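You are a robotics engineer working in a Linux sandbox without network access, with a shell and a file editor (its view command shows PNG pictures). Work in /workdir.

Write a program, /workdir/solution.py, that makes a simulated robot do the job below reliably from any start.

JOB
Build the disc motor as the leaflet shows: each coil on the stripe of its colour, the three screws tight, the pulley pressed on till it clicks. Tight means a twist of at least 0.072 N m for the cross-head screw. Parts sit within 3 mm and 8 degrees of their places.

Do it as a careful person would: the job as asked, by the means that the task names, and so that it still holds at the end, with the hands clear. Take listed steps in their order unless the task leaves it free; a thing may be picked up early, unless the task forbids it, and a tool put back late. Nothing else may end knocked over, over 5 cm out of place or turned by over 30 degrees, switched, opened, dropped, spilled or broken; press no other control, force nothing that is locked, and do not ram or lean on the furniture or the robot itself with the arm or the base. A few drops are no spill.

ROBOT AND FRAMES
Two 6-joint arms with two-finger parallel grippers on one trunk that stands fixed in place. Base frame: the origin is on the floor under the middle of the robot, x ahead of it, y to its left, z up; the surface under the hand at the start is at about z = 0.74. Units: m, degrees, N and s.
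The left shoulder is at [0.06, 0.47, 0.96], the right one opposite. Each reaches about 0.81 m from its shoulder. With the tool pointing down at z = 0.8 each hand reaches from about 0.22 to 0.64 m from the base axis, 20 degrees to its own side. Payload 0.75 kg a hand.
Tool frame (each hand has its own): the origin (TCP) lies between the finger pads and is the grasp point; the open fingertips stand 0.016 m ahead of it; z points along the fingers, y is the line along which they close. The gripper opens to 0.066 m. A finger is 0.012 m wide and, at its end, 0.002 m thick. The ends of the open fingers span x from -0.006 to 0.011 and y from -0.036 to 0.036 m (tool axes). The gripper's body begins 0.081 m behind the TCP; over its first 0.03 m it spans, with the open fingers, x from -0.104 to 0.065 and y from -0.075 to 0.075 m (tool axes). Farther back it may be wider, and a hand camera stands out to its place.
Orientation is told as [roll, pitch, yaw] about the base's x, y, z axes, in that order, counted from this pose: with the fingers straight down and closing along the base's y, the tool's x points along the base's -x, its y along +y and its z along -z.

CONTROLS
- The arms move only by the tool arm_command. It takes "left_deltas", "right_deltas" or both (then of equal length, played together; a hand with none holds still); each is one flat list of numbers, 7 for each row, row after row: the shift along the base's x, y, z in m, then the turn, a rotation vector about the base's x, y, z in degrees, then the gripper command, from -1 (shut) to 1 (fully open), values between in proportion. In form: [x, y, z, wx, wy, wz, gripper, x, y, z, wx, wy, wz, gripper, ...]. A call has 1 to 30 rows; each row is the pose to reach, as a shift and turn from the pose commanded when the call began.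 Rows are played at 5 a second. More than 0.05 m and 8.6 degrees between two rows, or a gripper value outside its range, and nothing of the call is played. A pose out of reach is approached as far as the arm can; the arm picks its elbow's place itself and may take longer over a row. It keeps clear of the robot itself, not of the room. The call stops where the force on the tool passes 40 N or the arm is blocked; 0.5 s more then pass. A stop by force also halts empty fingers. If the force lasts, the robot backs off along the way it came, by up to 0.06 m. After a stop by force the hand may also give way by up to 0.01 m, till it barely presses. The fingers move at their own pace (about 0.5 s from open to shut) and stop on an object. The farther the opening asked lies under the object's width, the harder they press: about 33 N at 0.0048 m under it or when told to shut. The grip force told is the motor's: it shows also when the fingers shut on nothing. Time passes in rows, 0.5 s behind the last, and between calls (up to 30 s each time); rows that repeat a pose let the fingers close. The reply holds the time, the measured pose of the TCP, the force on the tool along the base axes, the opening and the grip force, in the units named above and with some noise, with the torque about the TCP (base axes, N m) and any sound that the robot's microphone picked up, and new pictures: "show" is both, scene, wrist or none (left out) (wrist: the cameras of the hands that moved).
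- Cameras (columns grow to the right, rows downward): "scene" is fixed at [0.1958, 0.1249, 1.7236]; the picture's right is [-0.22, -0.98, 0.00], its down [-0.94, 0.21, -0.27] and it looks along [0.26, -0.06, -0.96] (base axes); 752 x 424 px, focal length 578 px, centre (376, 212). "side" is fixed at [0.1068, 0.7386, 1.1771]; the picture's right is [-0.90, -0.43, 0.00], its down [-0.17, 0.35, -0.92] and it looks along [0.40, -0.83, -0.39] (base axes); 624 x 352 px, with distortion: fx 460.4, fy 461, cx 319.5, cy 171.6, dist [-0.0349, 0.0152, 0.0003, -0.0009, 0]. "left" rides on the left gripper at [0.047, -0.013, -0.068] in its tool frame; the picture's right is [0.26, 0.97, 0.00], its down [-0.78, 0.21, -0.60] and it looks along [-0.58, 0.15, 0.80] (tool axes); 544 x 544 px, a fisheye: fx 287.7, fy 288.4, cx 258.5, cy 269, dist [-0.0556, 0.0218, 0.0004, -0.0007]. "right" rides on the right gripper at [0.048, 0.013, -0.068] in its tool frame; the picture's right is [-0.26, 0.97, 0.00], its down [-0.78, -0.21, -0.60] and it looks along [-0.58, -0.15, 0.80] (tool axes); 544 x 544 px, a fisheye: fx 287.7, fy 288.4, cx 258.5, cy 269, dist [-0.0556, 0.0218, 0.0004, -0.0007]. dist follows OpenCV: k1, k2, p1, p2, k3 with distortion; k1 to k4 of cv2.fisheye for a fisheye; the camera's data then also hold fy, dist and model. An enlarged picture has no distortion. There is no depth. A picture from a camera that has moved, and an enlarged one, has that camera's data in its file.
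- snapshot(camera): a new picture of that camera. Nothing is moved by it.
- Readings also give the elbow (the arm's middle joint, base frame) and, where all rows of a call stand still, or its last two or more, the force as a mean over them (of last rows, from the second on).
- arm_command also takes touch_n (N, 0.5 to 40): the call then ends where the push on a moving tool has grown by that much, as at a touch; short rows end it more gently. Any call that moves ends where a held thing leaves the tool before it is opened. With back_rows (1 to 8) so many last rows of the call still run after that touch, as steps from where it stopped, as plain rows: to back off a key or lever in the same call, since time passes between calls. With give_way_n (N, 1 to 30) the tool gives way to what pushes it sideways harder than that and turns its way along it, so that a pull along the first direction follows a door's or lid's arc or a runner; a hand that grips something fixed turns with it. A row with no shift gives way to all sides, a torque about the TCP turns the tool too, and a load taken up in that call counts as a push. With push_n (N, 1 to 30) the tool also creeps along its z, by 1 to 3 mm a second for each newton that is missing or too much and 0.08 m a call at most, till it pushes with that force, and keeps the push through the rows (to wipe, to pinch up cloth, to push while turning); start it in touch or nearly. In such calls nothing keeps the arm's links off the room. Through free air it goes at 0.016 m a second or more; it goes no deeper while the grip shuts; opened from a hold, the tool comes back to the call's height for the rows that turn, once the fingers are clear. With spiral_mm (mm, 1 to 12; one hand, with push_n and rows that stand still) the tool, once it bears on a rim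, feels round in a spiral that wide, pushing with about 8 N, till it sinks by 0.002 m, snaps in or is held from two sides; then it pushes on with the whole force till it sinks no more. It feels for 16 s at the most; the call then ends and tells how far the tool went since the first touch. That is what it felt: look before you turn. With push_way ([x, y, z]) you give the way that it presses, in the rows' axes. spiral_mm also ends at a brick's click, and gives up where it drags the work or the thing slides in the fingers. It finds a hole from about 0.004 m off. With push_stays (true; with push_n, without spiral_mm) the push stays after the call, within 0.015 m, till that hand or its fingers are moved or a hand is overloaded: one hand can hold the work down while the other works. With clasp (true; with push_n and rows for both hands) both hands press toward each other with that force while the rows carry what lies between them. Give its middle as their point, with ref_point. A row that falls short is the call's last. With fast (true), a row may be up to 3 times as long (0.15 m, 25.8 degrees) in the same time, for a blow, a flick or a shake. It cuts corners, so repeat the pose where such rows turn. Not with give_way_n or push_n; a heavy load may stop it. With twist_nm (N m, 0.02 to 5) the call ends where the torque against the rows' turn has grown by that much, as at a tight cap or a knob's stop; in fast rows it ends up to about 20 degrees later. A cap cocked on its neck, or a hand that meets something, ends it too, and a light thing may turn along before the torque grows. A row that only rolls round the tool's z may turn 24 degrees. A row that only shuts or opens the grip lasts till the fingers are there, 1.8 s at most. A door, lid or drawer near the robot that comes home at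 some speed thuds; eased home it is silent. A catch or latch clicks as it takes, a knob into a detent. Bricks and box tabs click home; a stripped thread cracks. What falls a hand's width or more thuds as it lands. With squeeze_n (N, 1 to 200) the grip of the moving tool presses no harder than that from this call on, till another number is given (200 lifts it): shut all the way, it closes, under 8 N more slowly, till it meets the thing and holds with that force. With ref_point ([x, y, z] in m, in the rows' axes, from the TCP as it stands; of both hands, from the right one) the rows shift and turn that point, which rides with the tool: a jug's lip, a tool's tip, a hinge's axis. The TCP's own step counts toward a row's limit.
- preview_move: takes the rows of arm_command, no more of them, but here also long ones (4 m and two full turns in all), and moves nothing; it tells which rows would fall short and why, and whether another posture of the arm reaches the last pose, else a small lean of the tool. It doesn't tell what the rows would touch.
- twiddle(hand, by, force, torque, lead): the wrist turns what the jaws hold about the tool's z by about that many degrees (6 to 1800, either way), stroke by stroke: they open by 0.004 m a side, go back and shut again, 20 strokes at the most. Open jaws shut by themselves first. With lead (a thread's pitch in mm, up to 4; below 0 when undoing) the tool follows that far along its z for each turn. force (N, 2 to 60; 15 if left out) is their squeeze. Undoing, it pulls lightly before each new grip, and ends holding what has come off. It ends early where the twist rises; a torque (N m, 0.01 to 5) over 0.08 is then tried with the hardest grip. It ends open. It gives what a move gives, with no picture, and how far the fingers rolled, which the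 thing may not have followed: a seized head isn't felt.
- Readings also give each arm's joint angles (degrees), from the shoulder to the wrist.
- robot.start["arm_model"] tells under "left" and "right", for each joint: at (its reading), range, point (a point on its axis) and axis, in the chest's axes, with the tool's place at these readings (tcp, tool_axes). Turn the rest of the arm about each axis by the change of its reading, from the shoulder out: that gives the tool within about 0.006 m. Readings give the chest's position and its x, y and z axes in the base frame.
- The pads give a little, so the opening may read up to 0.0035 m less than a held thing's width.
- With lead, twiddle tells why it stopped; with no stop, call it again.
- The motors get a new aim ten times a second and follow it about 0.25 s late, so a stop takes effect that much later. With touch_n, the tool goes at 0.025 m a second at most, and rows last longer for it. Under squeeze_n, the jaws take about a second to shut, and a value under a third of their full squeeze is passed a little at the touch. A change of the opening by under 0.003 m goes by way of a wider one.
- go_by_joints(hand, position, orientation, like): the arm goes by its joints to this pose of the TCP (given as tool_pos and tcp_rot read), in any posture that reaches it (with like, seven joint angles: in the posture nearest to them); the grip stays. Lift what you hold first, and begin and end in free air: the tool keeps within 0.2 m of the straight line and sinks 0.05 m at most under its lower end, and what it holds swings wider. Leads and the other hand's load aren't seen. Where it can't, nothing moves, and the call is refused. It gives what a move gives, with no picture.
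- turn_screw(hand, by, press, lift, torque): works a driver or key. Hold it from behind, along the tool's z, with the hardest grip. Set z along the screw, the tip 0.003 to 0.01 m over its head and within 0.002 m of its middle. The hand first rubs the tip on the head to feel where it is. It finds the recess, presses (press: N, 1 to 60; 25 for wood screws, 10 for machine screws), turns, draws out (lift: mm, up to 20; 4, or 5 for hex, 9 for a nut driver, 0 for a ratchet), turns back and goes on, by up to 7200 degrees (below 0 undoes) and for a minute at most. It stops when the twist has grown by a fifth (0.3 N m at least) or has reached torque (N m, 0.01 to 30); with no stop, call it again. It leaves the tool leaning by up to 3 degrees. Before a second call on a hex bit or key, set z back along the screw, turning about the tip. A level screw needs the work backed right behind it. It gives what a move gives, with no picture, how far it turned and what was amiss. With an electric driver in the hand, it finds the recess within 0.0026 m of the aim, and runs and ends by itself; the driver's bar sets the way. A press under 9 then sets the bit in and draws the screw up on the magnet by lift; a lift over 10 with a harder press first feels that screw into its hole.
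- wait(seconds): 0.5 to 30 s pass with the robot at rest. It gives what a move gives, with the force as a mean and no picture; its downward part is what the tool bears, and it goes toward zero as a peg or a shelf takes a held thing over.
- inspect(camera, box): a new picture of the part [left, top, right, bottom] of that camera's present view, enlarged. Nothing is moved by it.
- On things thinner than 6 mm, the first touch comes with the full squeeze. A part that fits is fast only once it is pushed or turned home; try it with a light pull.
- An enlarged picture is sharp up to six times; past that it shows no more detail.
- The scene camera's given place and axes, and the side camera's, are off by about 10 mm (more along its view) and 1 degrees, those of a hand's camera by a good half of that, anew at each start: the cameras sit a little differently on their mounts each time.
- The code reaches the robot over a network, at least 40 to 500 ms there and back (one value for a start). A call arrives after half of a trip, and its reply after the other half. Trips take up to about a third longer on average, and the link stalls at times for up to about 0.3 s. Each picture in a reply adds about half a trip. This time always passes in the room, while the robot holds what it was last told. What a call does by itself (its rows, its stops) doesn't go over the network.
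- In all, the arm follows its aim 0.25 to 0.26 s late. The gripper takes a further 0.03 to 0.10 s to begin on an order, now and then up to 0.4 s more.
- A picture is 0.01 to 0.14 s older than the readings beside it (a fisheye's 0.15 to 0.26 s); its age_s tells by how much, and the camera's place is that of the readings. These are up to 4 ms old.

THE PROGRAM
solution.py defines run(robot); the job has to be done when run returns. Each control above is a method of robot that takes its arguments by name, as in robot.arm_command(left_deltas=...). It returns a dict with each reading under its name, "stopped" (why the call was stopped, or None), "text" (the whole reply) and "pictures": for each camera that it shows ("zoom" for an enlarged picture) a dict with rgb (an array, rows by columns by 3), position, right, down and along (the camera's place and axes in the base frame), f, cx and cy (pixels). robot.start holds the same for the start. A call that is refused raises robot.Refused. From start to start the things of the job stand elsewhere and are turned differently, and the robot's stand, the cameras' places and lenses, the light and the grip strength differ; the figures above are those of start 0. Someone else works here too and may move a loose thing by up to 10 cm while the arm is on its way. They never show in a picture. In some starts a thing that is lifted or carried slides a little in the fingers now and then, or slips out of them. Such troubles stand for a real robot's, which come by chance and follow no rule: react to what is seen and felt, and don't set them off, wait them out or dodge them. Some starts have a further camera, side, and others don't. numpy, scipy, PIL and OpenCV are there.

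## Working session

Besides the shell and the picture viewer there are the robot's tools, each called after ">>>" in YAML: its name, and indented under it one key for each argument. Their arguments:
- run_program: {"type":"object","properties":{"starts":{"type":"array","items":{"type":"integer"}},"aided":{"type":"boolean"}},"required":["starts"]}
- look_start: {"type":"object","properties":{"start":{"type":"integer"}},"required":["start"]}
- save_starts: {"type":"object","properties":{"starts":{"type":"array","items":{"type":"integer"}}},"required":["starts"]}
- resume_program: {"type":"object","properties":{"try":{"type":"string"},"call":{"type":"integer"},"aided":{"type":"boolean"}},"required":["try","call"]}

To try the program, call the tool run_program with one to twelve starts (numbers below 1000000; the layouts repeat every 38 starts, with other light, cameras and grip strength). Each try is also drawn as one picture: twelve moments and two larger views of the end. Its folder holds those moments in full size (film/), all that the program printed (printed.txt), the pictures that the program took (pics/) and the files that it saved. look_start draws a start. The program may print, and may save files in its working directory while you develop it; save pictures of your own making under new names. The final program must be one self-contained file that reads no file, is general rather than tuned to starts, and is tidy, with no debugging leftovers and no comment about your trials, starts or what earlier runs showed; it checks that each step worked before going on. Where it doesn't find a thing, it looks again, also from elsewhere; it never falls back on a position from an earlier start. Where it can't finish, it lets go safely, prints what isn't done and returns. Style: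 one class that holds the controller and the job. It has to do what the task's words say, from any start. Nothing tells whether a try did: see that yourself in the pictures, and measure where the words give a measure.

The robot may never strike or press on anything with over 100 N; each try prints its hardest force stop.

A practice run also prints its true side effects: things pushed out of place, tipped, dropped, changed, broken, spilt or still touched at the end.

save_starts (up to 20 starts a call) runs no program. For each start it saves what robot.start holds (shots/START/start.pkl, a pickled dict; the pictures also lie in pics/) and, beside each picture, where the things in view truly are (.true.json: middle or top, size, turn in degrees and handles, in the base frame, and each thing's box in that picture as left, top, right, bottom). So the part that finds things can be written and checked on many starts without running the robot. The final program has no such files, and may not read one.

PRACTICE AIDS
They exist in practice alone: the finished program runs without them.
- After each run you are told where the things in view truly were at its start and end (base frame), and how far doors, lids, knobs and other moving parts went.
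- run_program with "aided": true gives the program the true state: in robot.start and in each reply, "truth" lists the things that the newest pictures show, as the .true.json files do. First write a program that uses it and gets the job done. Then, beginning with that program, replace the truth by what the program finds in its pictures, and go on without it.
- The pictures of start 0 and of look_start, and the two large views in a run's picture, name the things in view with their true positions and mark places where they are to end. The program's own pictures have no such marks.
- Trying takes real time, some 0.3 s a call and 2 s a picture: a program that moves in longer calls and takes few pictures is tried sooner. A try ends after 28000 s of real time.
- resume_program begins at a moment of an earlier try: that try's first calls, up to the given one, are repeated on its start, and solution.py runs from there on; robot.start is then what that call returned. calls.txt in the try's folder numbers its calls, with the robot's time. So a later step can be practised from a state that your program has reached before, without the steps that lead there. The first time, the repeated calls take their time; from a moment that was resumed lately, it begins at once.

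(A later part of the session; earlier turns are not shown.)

```bash
cd /workdir && ls -la . src v | head -120 && wc -l src/* && cat mk.sh dev.py xh.py
```

```text
.:
total 388
drwxr-xr-x  9 agent agent   4096 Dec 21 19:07 .
drwxr-xr-x 22 root  root    4096 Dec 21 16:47 ..
-rw-r--r--  1 agent agent   2434 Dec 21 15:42 bp.pkl
-rw-r--r--  1 agent agent   2434 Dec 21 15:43 bp2.pkl
-rw-r--r--  1 agent agent 202586 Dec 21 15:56 cal006.pkl
-rw-r--r--  1 agent agent   4051 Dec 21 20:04 dev.py
-rw-r--r--  1 agent agent    300 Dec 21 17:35 ed.py
-rw-r--r--  1 agent agent   2638 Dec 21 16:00 fz.pkl
-rw-r--r--  1 agent agent    839 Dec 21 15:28 lay.py
-rw-r--r--  1 agent agent   6470 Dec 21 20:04 lib.py
-rwxr-xr-x  1 agent agent    351 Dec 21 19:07 mk.sh
-rw-r--r--  1 agent agent    756 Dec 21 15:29 mont.py
drwxr-xr-x  6 agent agent   4096 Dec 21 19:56 old
drwxr-xr-x  2 agent agent   4096 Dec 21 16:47 pics
drwxr-xr-x 48 agent agent   4096 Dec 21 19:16 runs
-rw-r--r--  1 agent agent    378 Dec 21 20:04 sh.py
drwxr-xr-x 28 agent agent   4096 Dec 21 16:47 shots
-rw-r--r--  1 agent agent  66752 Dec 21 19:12 solution.py
drwxr-xr-x  2 agent agent   4096 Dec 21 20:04 src
drwxr-xr-x  3 agent agent   4096 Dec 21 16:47 start0
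drwxr-xr-x  2 agent agent   4096 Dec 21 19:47 v
-rw-r--r--  1 agent agent    140 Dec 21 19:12 x1.py
-rw-r--r--  1 agent agent   1094 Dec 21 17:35 x2.py
-rw-r--r--  1 agent agent   2013 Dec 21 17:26 x3.py
-rw-r--r--  1 agent agent    740 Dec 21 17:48 x4.py
-rw-r--r--  1 agent agent   1692 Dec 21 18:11 x5.py
-rw-r--r--  1 agent agent   1318 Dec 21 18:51 x6.py
-rw-r--r--  1 agent agent   1487 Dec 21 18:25 x7.py
-rw-r--r--  1 agent agent   1434 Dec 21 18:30 x8.py
-rw-r--r--  1 agent agent    632 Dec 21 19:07 x9.py
-rw-r--r--  1 agent agent    452 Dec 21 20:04 xh.py

src:
total 136
drwxr-xr-x 2 agent agent  4096 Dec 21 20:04 .
drwxr-xr-x 9 agent agent  4096 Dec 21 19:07 ..
-rw-r--r-- 1 agent agent  2839 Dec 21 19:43 a_geom.py
-rw-r--r-- 1 agent agent 14678 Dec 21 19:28 b_view.py
-rw-r--r-- 1 agent agent  5962 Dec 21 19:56 c_arm.py
-rw-r--r-- 1 agent agent  5843 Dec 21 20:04 d_kit.py
-rw-r--r-- 1 agent agent  2931 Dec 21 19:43 e_room.py
-rw-r--r-- 1 agent agent  6065 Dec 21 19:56 e_set.py
-rw-r--r-- 1 agent agent 12029 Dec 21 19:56 f_find.py
-rw-r--r-- 1 agent agent 10102 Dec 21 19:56 m_motion.py
-rw-r--r-- 1 agent agent  9098 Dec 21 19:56 n_look.py
-rw-r--r-- 1 agent agent  7476 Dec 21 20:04 o_plan.py
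-rw-r--r-- 1 agent agent  4314 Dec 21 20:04 p_take.py
-rw-r--r-- 1 agent agent  8628 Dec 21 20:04 q_put.py
-rw-r--r-- 1 agent agent  7094 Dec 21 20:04 r_finish.py
-rw-r--r-- 1 agent agent  2933 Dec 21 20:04 s_job.py
-rw-r--r-- 1 agent agent    48 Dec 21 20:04 z_run.py

v:
total 8360
drwxr-xr-x 2 agent agent    4096 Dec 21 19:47 .
drwxr-xr-x 9 agent agent    4096 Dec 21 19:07 ..
-rw-r--r-- 1 agent agent 2367803 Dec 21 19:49 a.png
-rw-r--r-- 1 agent agent   99992 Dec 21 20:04 all.py
-rw-r--r-- 1 agent agent   10473 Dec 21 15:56 an2.txt
-rw-r--r-- 1 agent agent 1762443 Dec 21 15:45 b.png
-rw-r--r-- 1 agent agent 2900343 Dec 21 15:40 c.png
-rw-r--r-- 1 agent agent 1327625 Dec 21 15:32 d.png
-rw-r--r-- 1 agent agent    7592 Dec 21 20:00 o1.txt
-rw-r--r-- 1 agent agent    9243 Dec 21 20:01 o2.txt
-rw-r--r-- 1 agent agent     762 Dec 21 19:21 t1.py
-rw-r--r-- 1 agent agent    1225 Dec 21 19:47 t10.py
-rw-r--r-- 1 agent agent     846 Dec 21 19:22 t2.py
-rw-r--r-- 1 agent agent    1834 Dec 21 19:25 t3.py
-rw-r--r-- 1 agent agent    1538 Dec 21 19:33 t4.py
-rw-r--r-- 1 agent agent     725 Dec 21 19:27 t5.py
-rw-r--r-- 1 agent agent    1326 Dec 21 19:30 t6.py
-rw-r--r-- 1 agent agent     998 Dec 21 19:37 t7.py
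-rw-r--r-- 1 agent agent     517 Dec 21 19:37 t8.py
-rw-r--r-- 1 agent agent    2585 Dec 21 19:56 t9.py
-rw-r--r-- 1 agent agent    2274 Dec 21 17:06 truth0.pkl
   103 src/a_geom.py
   295 src/b_view.py
   125 src/c_arm.py
   116 src/d_kit.py
    65 src/e_room.py
   105 src/e_set.py
   223 src/f_find.py
   177 src/m_motion.py
   161 src/n_look.py
   118 src/o_plan.py
    66 src/p_take.py
   142 src/q_put.py
   110 src/r_finish.py
    57 src/s_job.py
     2 src/z_run.py
  1865 total
#!/bin/bash
# mk.sh experiment.py [resume state]  |  mk.sh final
cd /workdir
if [ "$1" = final ]; then cat src/[a-z]_*.py > solution.py; else
{ cat src/[a-y]_*.py; if [ -n "$2" ]; then echo "RESUME='/workdir/runs/$2'"; else echo "RESUME=None"; fi; cat dev.py xh.py $1; } > solution.py; fi
python3 -c "import ast;ast.parse(open('solution.py').read())"
import pickle, time, traceback, sys, copy, os
np.set_printoptions(precision=2, suppress=True, linewidth=200)
DEG = np.array([1, 1, 1, 57.296, 57.296, 57.296])
ALLKINDS = {k.name: k for k in KIT}


class Pick(pickle.Pickler):
    def persistent_id(self, o):
        if isinstance(o, Record) and 'grips' in vars(o) and ALLKINDS.get(o.name) is o: return ('kind', o.name)
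        if isinstance(o, np.ndarray) and o.ndim == 3 and o.shape[2] == 3 and o.dtype == np.float32 and o.shape[0] > 100:
            return ('rgb', cv2.imencode('.jpg', o.round().astype('u1'), [1, 95])[1].tobytes())


class Unpick(pickle.Unpickler):
    def persistent_load(self, p):
        return ALLKINDS[p[1]] if p[0] == 'kind' else cv2.imdecode(np.frombuffer(p[1], 'u1'), 1).astype(np.float32)


class Dev(MotorBuilder):
    def __init__(self, robot):
        self.n, self.notes, self.shots, self.calls, self.t = 0, open('notes.txt', 'w'), [], [], 0
        self.pic0 = {k: v for k, v in robot.start.get('pictures', {}).items()}
        if RESUME:
            self.robot = robot
            vars(self).update(Unpick(open(RESUME, 'rb')).load())
            robot.start['pictures'] = pickle.load(open(RESUME.rsplit('/', 1)[0] + '/pic0.pkl', 'rb'))
            self.pic0 = robot.start['pictures']; self.shots = []; self.calls = []
            self.relink()
        else:
            MotorBuilder.__init__(self, robot)
        pickle.dump(self.pic0, open('pic0.pkl', 'wb'))

    def relink(self):
        for old, new in zip(sum(self.steps, []), sum(leaflet_steps(self.stripes), [])):
            vars(old).update({k: v for k, v in vars(new).items() if k not in ('thing', 'fast')})
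        fresh = MotorBuilder.__new__(MotorBuilder)
        for k, v in EXTRA.items(): vars(self).setdefault(k, v)

    def note(self, *a):
        print('%d t%.0f' % (self.n, self.t), *[round(float(x), 2) if isinstance(x, (float, np.floating)) else x for x in a], file=self.notes, flush=True)

    def call(self, name, **k):
        try:
            r = MotorBuilder.call(self, name, **k)
        except self.robot.Refused as e:
            self.note('REFUSED', name, e); raise
        self.n += 1; self.t = r.get('time_s', self.t); self.reply = {a: b for a, b in r.items() if a != 'pictures'}
        self.calls.append((self.n, name, k, self.reply, [a.aim for a in self.arms]))
        odd = [l for l in r['text'].split('\n') if any(w in l for w in ('sound', 'hear', 'click', 'thud', 'crack'))]
        if r.get('stopped') or odd:
            self.note('STOP/SOUND', name, r.get('stopped'), odd)
        return r

    def look(self, arm, *a, **k):
        v = MotorBuilder.look(self, arm, *a, **k)
        v.n = self.n; v.held = arm.held and arm.held.kind.name; v.hold = arm.hold; v.why = sys._getframe(1).f_code.co_name
        self.shots.append({**{k: x for k, x in vars(v).items() if k not in ('rgb', 'arm')}, 'hand': arm.hand}); return v

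    def advance(self, slots):
        self.checkpoint()
        try:
            return MotorBuilder.advance(self, slots)
        except Exception as e:
            self.note('SETBACK', repr(e), traceback.format_exc() if not isinstance(e, RuntimeError) else ''); raise
        finally:
            if os.path.exists('/workdir/STOP') or time.time() > self.until: raise KeyError('stopped by hand')

    def checkpoint(self, tag=''):
        state = {k: v for k, v in vars(self).items() if k not in ('robot', 'notes', 'shots', 'calls', 'pic0', 'until')}
        Pick(open('state_%d.pkl' % self.n, 'wb')).dump(state); self.note('CHECKPOINT', tag)

    def dump(self):
        Pick(open('log.pkl', 'wb')).dump(dict(shots=self.shots, calls=self.calls, base=self.base, arms=self.arms, things=self.things, stripes=self.stripes, steps=self.steps))


EXTRA = {}


def run(robot):
    d = Dev(robot); t0, c0 = time.time(), time.process_time(); d.until = t0 + 1e9
    try:
        experiment(d)
    except Exception:
        traceback.print_exc()
    d.dump(); print('real %.0f cpu %.0f robot %.0f calls %d' % (time.time() - t0, time.process_time() - c0, d.t, d.n))


def start_of(d):
    p = np.array(d.robot.start['left_tool_pos'])
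    return next((int(s) for s in os.listdir('/workdir/shots') if np.abs(np.array(pickle.load(open('/workdir/shots/%s/start.pkl' % s, 'rb'))['left_tool_pos']) - p).max() < 6e-4), -1)


def steps(d, which, minutes=1e5):
    d.until = time.time() + 60 * minutes
    if not RESUME: d.take_stock(d.survey())
    for k in which: d.complete(d.steps[k])
    d.checkpoint('end'); d.withdraw()
```

```bash
cd /workdir && cat src/a_geom.py src/b_view.py src/c_arm.py
```

```text
"""Builds the disc motor of the leaflet with two soft-jointed arms and the cameras on their hands.

Lengths are in mm, angles in degrees (those of joints in radians); poses are 4 x 4 matrices.
"""
import math
from itertools import product
from types import SimpleNamespace as Record

import cv2
import numpy as np
from scipy.optimize import least_squares
from scipy.spatial import ConvexHull, cKDTree
from scipy.spatial.transform import Rotation

# ---------------------------------------------------------------------------------------------------- geometry

X, Y, UP = np.eye(3)


def unit(v):
    v = np.asarray(v, float)
    return v / np.maximum(np.linalg.norm(v, axis=-1, keepdims=True), 1e-12)


def span(a, b):
    """The level distance between two points."""
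    return math.hypot(a[0] - b[0], a[1] - b[1])


def turn(axis, degrees):
    return cv2.Rodrigues(unit(axis) * math.radians(degrees))[0]


def pose(rot=None, at=(0, 0, 0)):
    out = np.eye(4)
    if rot is not None:
        out[:3, :3] = rot
    out[:3, 3] = at
    return out


def spun(degrees, at=(0, 0, 0)):
    return pose(turn(UP, degrees), at)


def inv(t):
    return pose(t[:3, :3].T, -t[:3, :3].T @ t[:3, 3])


def apply(t, points):
    return np.asarray(points, float) @ t[:3, :3].T + t[:3, 3]


def shifted(t, by):
    return pose(t[:3, :3], t[:3, 3] + by)


def nudge(t, d):
    """The pose shifted by d[:3] and turned about its own origin by the rotation vector d[3:] (radians)."""
    return pose(cv2.Rodrigues(np.array(d[3:], float))[0] @ t[:3, :3], t[:3, 3] + d[:3])


def offset(a, b):
    """The six numbers d for which nudge(b, d) is a."""
    return np.r_[a[:3, 3] - b[:3, 3], Rotation.from_matrix(a[:3, :3] @ b[:3, :3].T).as_rotvec()]


def angle(a, b):
    return math.degrees(math.acos(np.clip(unit(a) @ unit(b), -1, 1)))


def swing(a, b):
    """The least rotation that takes direction a to direction b."""
    axis = np.cross(unit(a), unit(b))
    return turn(axis if np.linalg.norm(axis) > 1e-9 else np.cross(a, (0.3, 0.8, 0.5)), angle(a, b))


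def heading(v):
    return math.degrees(math.atan2(v[1], v[0]))


def polar(radius, degrees, z=0.0):
    return np.array([radius * math.cos(math.radians(degrees)), radius * math.sin(math.radians(degrees)), z])


def wrap(degrees, period=360.0):
    return (degrees + period / 2) % period - period / 2


def ramp(x, lo, hi):
    return np.clip((x - lo) / (hi - lo), 0, 1)


def grid_of(x, y, z):
    return np.stack(np.broadcast_arrays(x[:, None], y[None], z), -1).astype(float)


def firmness(shift, degrees, axes=np.eye(3)):
    """Information matrix of a pose that is known to these spreads (one number, or one for each of the axes)."""
    both = np.kron(np.eye(2), axes)
    return both @ np.diag(np.r_[np.ones(3) / np.square(shift), np.ones(3) / np.square(np.radians(degrees))]) @ both.T


# ---------------------------------------------------------------------------------------------------- pictures

ANY, RED, YELLOW, BLUE, ORANGE, BRASS, DARK, WIRE, PLAIN, GREEN = range(10)


def make_view(picture, white):
    """A picture with its lens, the told place of its camera and the believed one. White is the board's colour."""
    u, _, vt = np.linalg.svd(np.c_[picture["right"], picture["down"], picture["along"]])
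    told = pose(u @ vt, np.array(picture["position"]) * 1000)
    rgb = np.array(picture["rgb"], np.float32)
    return Record(rgb=cv2.GaussianBlur(rgb, (0, 0), 0.8), told=told, at=told, white=white, screens=np.zeros((0, 3, 3)),
                  focal=np.array([picture["f"], picture.get("fy", picture["f"])], float),
                  centre=np.array([picture["cx"], picture["cy"]], float) - 0.5, size=np.array(rgb.shape[1::-1]),
                  fisheye=picture.get("model") == "fisheye", dist=np.r_[picture.get("dist", []), np.zeros(4)][:4])


def view_with(view, **changes):
    return Record(**{**vars(view), **changes})


def bend(view, r):
    k, square = view.dist, r * r
    return r * (1 + square * (k[0] + square * (k[1] + square * (k[2] + square * k[3])))) if view.fisheye else r


def project(view, points):
    c = (np.asarray(points, float) - view.at[:3, 3]) @ view.at[:3, :3]
    side = np.maximum(np.hypot(c[..., 0], c[..., 1]), 1e-9)
    r = np.arctan2(side, c[..., 2]) if view.fisheye else side / np.maximum(c[..., 2], 1e-3)
    return c[..., :2] * (bend(view, np.minimum(r, 1.8)) / side)[..., None] * view.focal + view.centre


def rays(view, pixels):
    q = (np.asarray(pixels, float) - view.centre) / view.focal
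    r = seen = np.maximum(np.linalg.norm(q, axis=-1), 1e-9)
    for _ in range(5):
        r = r * seen / bend(view, r)
    theta = r if view.fisheye else np.arctan(r)
    return np.concatenate([q * (np.sin(theta) / seen)[..., None], np.cos(theta)[..., None]], -1) @ view.at[:3, :3].T


def on_level(view, pixels, z):
    d = rays(view, pixels)
    return view.at[:3, 3] + d * ((z - view.at[2, 3]) / np.minimum(d[..., 2], -1e-3))[..., None]


def in_frame(view, pixels, margin=4):
    inside = np.all((pixels >= margin) & (pixels <= view.size - 1 - margin), axis=-1)
    if view.fisheye:
        inside &= np.linalg.norm(pixels - view.centre, axis=-1) < view.focal[0] - margin
    return inside


def sample(image, pixels):
    """The image's values at a two-dimensional array of pixels."""
    return cv2.remap(image, np.asarray(pixels, np.float32), None, cv2.INTER_LINEAR, borderMode=cv2.BORDER_REPLICATE)


def suits(rgb, paint):
    """How well colours (1 is the board's grey) suit a paint, from 0 to 1."""
    r, g, b = rgb[..., 0], rgb[..., 1], rgb[..., 2]
    top = np.maximum(np.maximum(r, g), b) + 0.05
    if paint == RED:
        return ramp((r - g) / top, 0.2, 0.42) * ramp((g - b) / top, 0.22, 0.1)
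    if paint == YELLOW:
        return ramp((g - b) / top, 0.15, 0.4) * ramp(g / (r + 0.02), 0.62, 0.72) * ramp(r / (g + 0.02), 0.8, 0.95)
    if paint == BLUE:
        return ramp((b - g) / top, 0.12, 0.3) * ramp((b - r) / top, 0.2, 0.4)
    if paint == ORANGE:
        return ramp((r - g) / top, 0.22, 0.36) * ramp((g - b) / top, 0.12, 0.22)
    if paint == BRASS:
        return ramp((g - b) / top, 0.15, 0.35)
    if paint == DARK:
        return ramp(top, 0.95, 0.65) * ramp((g - r) / top, 0.45, 0.25)
    if paint == WIRE:
        return ramp((g - b) / top, 0.05, 0.2) * ramp((r - g) / top, 0.05, 0.22)
    if paint == PLAIN:
        return ramp((top - np.minimum(np.minimum(r, g), b)) / top, 0.42, 0.25)
    if paint == GREEN:
        return ramp((g - r) / top, 0.3, 0.5) * ramp((b - r) / top, 0.2, 0.4) * ramp((b - g) / top, 0.25, 0.1)
    return np.ones_like(r)


# ---------------------------------------------------------------------------------------------------- shapes


def ring(radius, z, n=32, at=(0, 0), half=(99, 99)):
    """Points on a level circle, cut off by a rectangle of the given half sizes."""
    a = np.arange(n) * 2 * np.pi / n
    way = np.c_[np.cos(a), np.sin(a)]
    reach = np.minimum(radius, (np.array(half) / np.maximum(abs(way), 1e-9)).min(1))
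    return np.c_[at[:2] + reach[:, None] * way, np.full(n, float(z))]


def oblong(x0, x1, y0, y1, z):
    return np.array([[x0, y0, z], [x1, y0, z], [x1, y1, z], [x0, y1, z]], float)


def surface(faces=(), paint=ANY):
    """A shape: painted triangles, and edges with the normals and paints of the faces on their two sides."""
    faces = np.reshape(faces, (-1, 3, 3))
    faces = faces[np.linalg.norm(np.cross(faces[:, 1] - faces[:, 0], faces[:, 2] - faces[:, 0]), axis=1) > 1e-6]
    return Record(faces=faces, paint=np.full(len(faces), paint), ends=np.zeros((0, 2, 3)), normals=np.zeros((0, 2, 3)),
                  sides=np.zeros((0, 2), int), sharp=np.zeros(0, bool))


def edges(a, b, normals, sides, sharp):
    keep, out = np.linalg.norm(a - b, axis=1) > 1e-6, surface()
    out.ends, out.normals = np.stack([a, b], 1)[keep], np.stack(normals, 1)[keep]
    out.sides, out.sharp = np.tile(sides, (keep.sum(), 1)), np.broadcast_to(sharp, keep.shape)[keep]
    return out


def joined(*shapes):
    return Record(**{key: np.concatenate([getattr(s, key) for s in shapes]) for key in vars(shapes[0])})


def placed(shape, t):
    return Record(**{**vars(shape), "faces": apply(t, shape.faces), "ends": apply(t, shape.ends),
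                     "normals": shape.normals @ t[:3, :3].T})


def loft(rings, paints, quiet=()):
    """Rings run anticlockwise, from the underside round the outside to the top; quiet ones show only in outline."""
    v = np.array(rings, float)
    w = np.roll(v, -1, axis=1)
    normal = unit(np.cross(w[1:] - v[:-1], v[1:] - w[:-1]))
    paints, pieces = np.broadcast_to(paints, len(v) - 1), []
    for k, paint in enumerate(paints):
        pieces.append(surface([np.stack([v[k], w[k], w[k + 1]], 1), np.stack([v[k], w[k + 1], v[k + 1]], 1)], paint))
        before = np.roll(normal[k], 1, axis=0)
        crease = (before * normal[k]).sum(1)
        if crease.min() < 0.99999:
            pieces.append(edges(v[k], v[k + 1], (before, normal[k]), (paint, paint), crease < 0.5))
    for k in range(len(v)):
        lo, hi = max(k - 1, 0), min(k, len(v) - 2)
        pieces.append(edges(v[k], w[k], (normal[hi], normal[lo]), (paints[hi], paints[lo]), k not in quiet))
    return joined(*pieces)


def lathe(profile, paints, n=32, at=(0, 0), quiet=(0,)):
    return loft([ring(r, z, n, at) for r, z in profile], paints, quiet)


def block(x0, x1, y0, y1, z0, z1, paint=ANY):
    x, y = (x0 + x1) / 2, (y0 + y1) / 2
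    return loft([oblong(x, x, y, y, z0), oblong(x0, x1, y0, y1, z0), oblong(x0, x1, y0, y1, z1), oblong(x, x, y, y, z1)],
                paint)


def mark(v, paint, around):
    """A flat four-cornered mark on a surface that faces up."""
    up = np.tile(UP, (4, 1))
    return joined(surface([v[[0, 1, 2]], v[[0, 2, 3]]], paint), edges(v, np.roll(v, -1, 0), (up, up), (paint, around), True))


def outline(shape, eye, step):
    """Points about a step apart on the edges that an eye may see, as edge numbers and shares of their length."""
    sight = unit(eye - shape.ends.mean(1))
    facing = np.einsum("ikj,ij->ik", shape.normals, sight)
    used = np.flatnonzero((facing[:, 0] * facing[:, 1] < 0) | (shape.sharp & (facing.min(1) > 0.08)))
    length = np.linalg.norm(np.cross(shape.ends[used, 1] - shape.ends[used, 0], sight[used]), axis=1)
    run = np.r_[0, np.cumsum(length)]
    marks = np.arange(step / 2, run[-1], step)
    k = np.searchsorted(run, marks) - 1
    return used[k], (marks - run[k]) / length[k]


def cast(faces, eye, ways):
    """For each ray from the eye, the distance to the first face that it meets, and that face's number."""
    a, b, c = (faces[:, k] - eye for k in range(3))
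    normal = np.cross(b - a, c - a)
    level = (a * normal).sum(1)
    front = np.flatnonzero(level < 0)
    a, b, c, normal, level = a[front], b[front], c[front], normal[front], level[front]
    inside = np.ones((len(ways), len(front)), bool)
    for p, q in ((a, b), (b, c), (c, a)):
        inside &= ways.astype(np.float32) @ unit(np.cross(p, q)).T.astype(np.float32) <= 1e-7
    i, j = np.nonzero(inside)
    reach = level[j] / np.minimum((ways[i] * normal[j]).sum(1), -1e-12)
    order = np.argsort(-reach)
    far, hit = np.full(len(ways), np.inf), np.zeros(len(ways), int)
    far[i[order]], hit[i[order]] = reach[order], front[j[order]]
    return far, hit


def unhidden(faces, eye, points):
    far = np.linalg.norm(points - eye, axis=1)
    return cast(faces, eye, (points - eye) / far[:, None])[0] > far - 0.6


# ---------------------------------------------------------------------------------------------------- fitting


def trace(shape, at, view, search, count):
    """Points on the edges of a shape as a view should show them, each with the steps in colour found across it."""
    eye = apply(inv(at), view.at[:3, 3])
    edge, share = outline(shape, eye, 0.5)
    along = shape.ends[edge, 1] - shape.ends[edge, 0]
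    local = shape.ends[edge, 0] + share[:, None] * along
    pixels = project(view, apply(at, local))
    keep = np.flatnonzero(in_frame(view, pixels))
    keep = keep[np.linspace(0, len(keep) - 1, min(len(keep), int(1.6 * count))).astype(int)]
    keep = keep[unhidden(np.r_[shape.faces, apply(inv(at), view.screens)], eye, local[keep])]
    if len(keep) < 8:
        return None
    edge, local, pixels = edge[keep], local[keep], pixels[keep]
    along = unit(project(view, apply(at, local + 0.05 * unit(along[keep]))) - pixels)
    across = np.c_[along[:, 1], -along[:, 0]]
    steps = np.arange(-search - 4, search + 5)
    grid = pixels[:, None] + steps[None, :, None] * across[:, None]
    profile = sum(sample(view.rgb, grid + k * along[:, None]) for k in (-1.5, 0, 1.5)) / 3
    slope = (profile[:, 2:] - profile[:, :-2]) / np.sqrt((profile[:, 1:-1].mean(2, keepdims=True) + 25) / 125)
    grey = slope.mean(2)
    step = np.sqrt(grey ** 2 + 2 * ((slope - grey[..., None]) ** 2).mean(2))
    left, mid, right = step[:, 2:-4], step[:, 3:-3], step[:, 4:-2]
    peak = (mid >= left) & (mid > right)
    found = steps[4:-4] + np.where(peak, 0.5 * (left - right) / np.minimum(left - 2 * mid + right, -1e-6), 0)
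    strength = np.where(peak, mid ** 2 / (mid ** 2 + 64), 0)
    sides = np.where(np.einsum("ikj,ij->ik", shape.normals[edge], eye - local) > 0, shape.sides[edge], ANY)
    odds = np.ones_like(strength)
    for k, part in enumerate((profile[:, 7:-1], profile[:, 1:-7])):
        for paint in set(sides[:, k]) - {ANY}:
            odds[sides[:, k] == paint] *= suits(part[sides[:, k] == paint] / view.white, paint)
    return Record(view=view, edge=edge, share=share[keep], local=local, pixels=pixels, across=across, found=found,
                  search=search, strength=strength * (0.15 + 0.85 * odds))


def pulls(traced, at, spread):
    """How strongly each step in colour draws its point when the shape is at this pose, and how far off it is."""
    moved = ((project(traced.view, apply(at, traced.local)) - traced.pixels) * traced.across).sum(1)
    miss = traced.found - moved[:, None]
    return traced.strength * np.exp(-0.5 * (miss / spread) ** 2), miss


def slopes(traced, at):
    points = apply(at, traced.local)
    moved = project(traced.view, points + 0.01 * np.r_[np.zeros((1, 3)), np.eye(3)][:, None])
    d = ((moved[1:] - moved[0]) * traced.across).sum(2).T * 100
    return np.c_[d, np.cross(points - at[:3, 3], d)]


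def fit(shape, guess, views, firm, searches, count=200, prior=None):
    """The pose at which a shape's edges lie on those in the views, held by a prior. Searches tells, pass by pass,
    how many mm from the guess they are looked for."""
    at, prior = guess, guess if prior is None else prior
    for search in searches:
        traces = [trace(shape, at, view, int(np.clip(search * view.focal[0] / np.linalg.norm(at[:3, 3] - view.at[:3, 3]), 3, 60)),
                        count) for view in views]
        traces = [t for t in traces if t]
        if not traces:
            return Record(at=guess, score=0.0, count=0, info=np.zeros((6, 6)))
        rates = [slopes(t, at) for t in traces]
        for share in np.geomspace(1 / 2, 1 / 7, 6):
            info, push = np.zeros((6, 6)), np.zeros(6)
            for traced, rate in zip(traces, rates):
                spread = max(0.8, traced.search * share)
                pull, miss = pulls(traced, at, spread)
                total = pull.sum(1)
                weighted = rate.T / (total + 0.15) * min(1.0, 120 / len(total)) / spread ** 2
                info += weighted * total @ rate
                push += weighted @ (pull * miss).sum(1)
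            at = nudge(at, np.linalg.solve(info + firm, push + firm @ offset(prior, at)))
    support = np.concatenate([pulls(t, at, max(1.0, t.search / 7))[0].max(1) for t in traces])
    return Record(at=at, score=support.mean(), count=len(support), info=info)


def likeness(shape, at, view):
    """How well the colours in a view suit a shape's paints inside its outline, and stop there."""
    pixels = project(view, apply(at, shape.faces[:, 0]))
    middle, half = (pixels.max(0) + pixels.min(0)) / 2, np.ptp(pixels, axis=0) * 0.6
    pixels = middle + half * grid_of(np.linspace(-1, 1, 20), np.linspace(-1, 1, 20), 0)[..., :2]
    rgb, ways = sample(view.rgb, pixels).reshape(-1, 3) / view.white, rays(view, pixels).reshape(-1, 3)
    far, hit = cast(apply(at, shape.faces), view.at[:3, 3], ways)
    seen = cast(view.screens, view.at[:3, 3], ways)[0] >= np.minimum(far, np.linalg.norm(at[:3, 3] - view.at[:3, 3]))
    good, count = 0.0, 10.0
    for paint in set(shape.paint) - {ANY}:
        inside, suited = seen & np.isfinite(far) & (shape.paint[hit] == paint), suits(rgb, paint)
        good += suited[inside].sum()
        count += inside.sum() + suited[seen & np.isinf(far)].sum() * (paint not in (PLAIN, DARK))
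    return good / count


def best_fit(shape, guesses, views, firm, searches, count=200, colours=False):
    """Fits many guesses roughly, and fewer and fewer of them more finely. With colours, likeness counts as well."""
    tries = [Record(prior=guess, at=guess) for guess in guesses]
    for search in searches:
        rough = count if search == searches[-1] else count // 2
        for one in tries:
            vars(one).update(vars(fit(shape, one.at, views, firm, (search,), rough, one.prior)))
            if colours and views:
                one.score = (one.score + np.mean([likeness(shape, one.at, view) for view in views])) / 2
        tries = sorted(tries, key=lambda one: -one.score)[:max(2, len(tries) // 2)]
    return tries[0]

# ---------------------------------------------------------------------------------------------------- arms

JOINT_AXES = np.eye(3)[[2, 1, 1, 0, 1, 0]]  # azimuth, shoulder, elbow, forearm roll, wrist pitch, wrist roll
FLANGE = np.array([[0.0, 0, 1], [0, 1, 0], [-1, 0, 0]])
FINGERS_DOWN = np.diag([-1.0, 1, -1])
# Spreads of what the readings don't tell: the zero of each joint, the arm's foot and the camera's mount.
DOUBT = np.r_[np.radians([0.3, 0.6, 0.6, 2, 2, 2]), 25, 25, 8, np.radians([1.2, 1.2, 4]), 7, 7, 7, np.radians([0.7] * 3)]
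TIP = np.array([3.0, 0, 16])  # the middle of the fingertips in the tool's frame
OPEN = 66.0


def make_arm(hand, start):
    model = start["arm_model"][hand]
    shoulder, elbow, wrist = (np.array(model["point"][k]) * 1000 for k in (1, 3, 5))
    links = np.linalg.norm([elbow - shoulder, wrist - elbow, np.array(model["tcp"]) * 1000 - wrist], axis=1)
    read = read_pose(start, hand)
    return Record(hand=hand, shoulder=shoulder + np.array(start["chest position"]) * 1000, links=links,
                  errors=np.zeros(len(DOUBT)), sightings=[], camera=inv(read) @ make_view(start["pictures"][hand], 1).told,
                  white=np.full(3, 110.0), read=read, aim=None, sag=np.zeros(6), opening=OPEN,
                  gap=OPEN, held=None, hold=None, width=0.0)


def read_pose(reply, hand):
    rot = Rotation.from_euler("xyz", reply[hand + "_tcp_rot"], degrees=True).as_matrix()
    return pose(rot @ FINGERS_DOWN, np.array(reply[hand + "_tool_pos"]) * 1000)


def frames(arm, q):
    """The tool's pose as it would be read, and a point and the direction of each joint's axis."""
    rot, at, points, axes = np.eye(3), arm.shoulder, [], []
    for turned, axis, link in zip(q, JOINT_AXES, (0, arm.links[0], arm.links[1], 0, 0, arm.links[2])):
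        points.append(at)
        axes.append(rot @ axis)
        rot = rot @ cv2.Rodrigues(axis * turned)[0]
        at = at + rot[:, 0] * link
    return pose(rot @ FLANGE, at), np.array(points), np.array(axes)


def joints(arm, tool):
    a, b, c = arm.links
    w = tool[:3, 3] - c * tool[:3, 2] - arm.shoulder
    d = min(np.linalg.norm(w), a + b - 1e-3)
    azimuth = math.atan2(w[1], w[0])
    lift = -math.atan2(w[2], math.hypot(w[0], w[1])) - math.acos(max(-1, min(1, (a * a + d * d - b * b) / (2 * a * d))))
    elbow = math.acos(max(-1, min(1, (d * d - a * a - b * b) / (2 * a * b))))
    ca, sa, ce, se = math.cos(azimuth), math.sin(azimuth), math.cos(lift + elbow), math.sin(lift + elbow)
    m = np.array([[ca * ce, sa * ce, -se], [-sa, ca, 0], [ca * se, sa * se, ce]]) @ tool[:3, :3] @ FLANGE.T
    return np.array([azimuth, lift, elbow, math.atan2(m[1, 0], -m[2, 0]), math.acos(max(-1, min(1, m[0, 0]))),
                     math.atan2(m[0, 1], m[0, 2])])


def footing(arm, errors):
    return nudge(pose(None, arm.shoulder), errors[6:12]) @ pose(None, -arm.shoulder)


def true_tool(arm, q, errors=None):
    """Where the tool is when the joints read q."""
    errors = arm.errors if errors is None else errors
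    return footing(arm, errors) @ frames(arm, q + errors[:6])[0]


def true_camera(arm, errors=None):
    """The camera's pose in the tool's frame."""
    return nudge(arm.camera, (arm.errors if errors is None else errors)[12:])


def joints_for(arm, tool):
    """What the joints read when the tool truly is at this pose."""
    return joints(arm, inv(footing(arm, arm.errors)) @ tool) - arm.errors[:6]


def tool_of(arm):
    return true_tool(arm, joints(arm, arm.read))


def aim_for(arm, q, way=0.0):
    """The pose to command for joint readings q: against gravity, and against friction in joints that move some way."""
    reach = span(frames(arm, q)[0][:3, 3], arm.shoulder)
    sag, friction = (0, -0.0023 * reach, -0.48, 0, 0, 0), (0.08, 0.2 + 0.0013 * reach, 0.42, 0.18, 0.26, 0.15)
    return frames(arm, q + arm.sag + np.radians(sag) + np.radians(friction) * way)[0]


def freedom(q):
    """By how many degrees the joints are inside the range in which the arm moves well."""
    _, lift, elbow, roll, pitch, spin = np.degrees(q)
    return min(-lift - 10, lift + 150, elbow - 14, 147 - elbow, 97 - abs(roll), pitch - 10, 117 - pitch, 167 - abs(spin))


def strain(q):
    """How awkward a posture is for fine work."""
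    _, lift, elbow, roll, pitch, spin = np.degrees(q)
    return ((max(0, 60 - elbow) / 17) ** 2 + (max(0, 35 - pitch) / 12) ** 2 + (roll / 45) ** 2 + (spin / 150) ** 4
            + (max(0, lift + 16) / 5) ** 2)


def tool_axes(azimuth, tilt, spin=0.0):
    """A tool that points down, leans its fingers by tilt towards the azimuth and is spun about its own axis."""
    return turn(UP, azimuth) @ turn(Y, -tilt) @ FINGERS_DOWN @ turn(UP, spin)


def calibrate(arm):
    """Finds the errors that best explain all sightings of the base and of the hand's own fingers."""
    def misses(scaled):
        errors = scaled * DOUBT
        camera = true_camera(arm, errors)
        return np.concatenate([scaled] + [
            s.weight @ offset((np.eye(4) if s.q is None else true_tool(arm, s.q, errors)) @ camera @ s.seen, s.truth)
            for s in arm.sightings])
    arm.errors = least_squares(misses, arm.errors / DOUBT, loss="soft_l1", f_scale=2.5, max_nfev=8).x * DOUBT


def register(arm, view):
    """Places a view of the hand's camera, and the fingers that hide parts of it, by the arm's present calibration."""
    view.tool = true_tool(arm, view.q)
    view.at, view.white = view.tool @ true_camera(arm) @ view.lens, arm.white
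    view.screens = apply(view.tool, finger_shape(view.gap, whole=True).faces)
    return view


def sighting(view, found, truth, slack, q=None):
    """A fitted pose as the camera saw it, weighted by the fit's own spread and a slack on top of it."""
    spread = np.linalg.inv(found.info + np.eye(6) * 1e-6) * 4 + np.linalg.inv(slack)
    return Record(q=q, seen=view.lens @ inv(view.at) @ found.at, truth=truth, weight=np.linalg.cholesky(np.linalg.inv(spread)).T)
```

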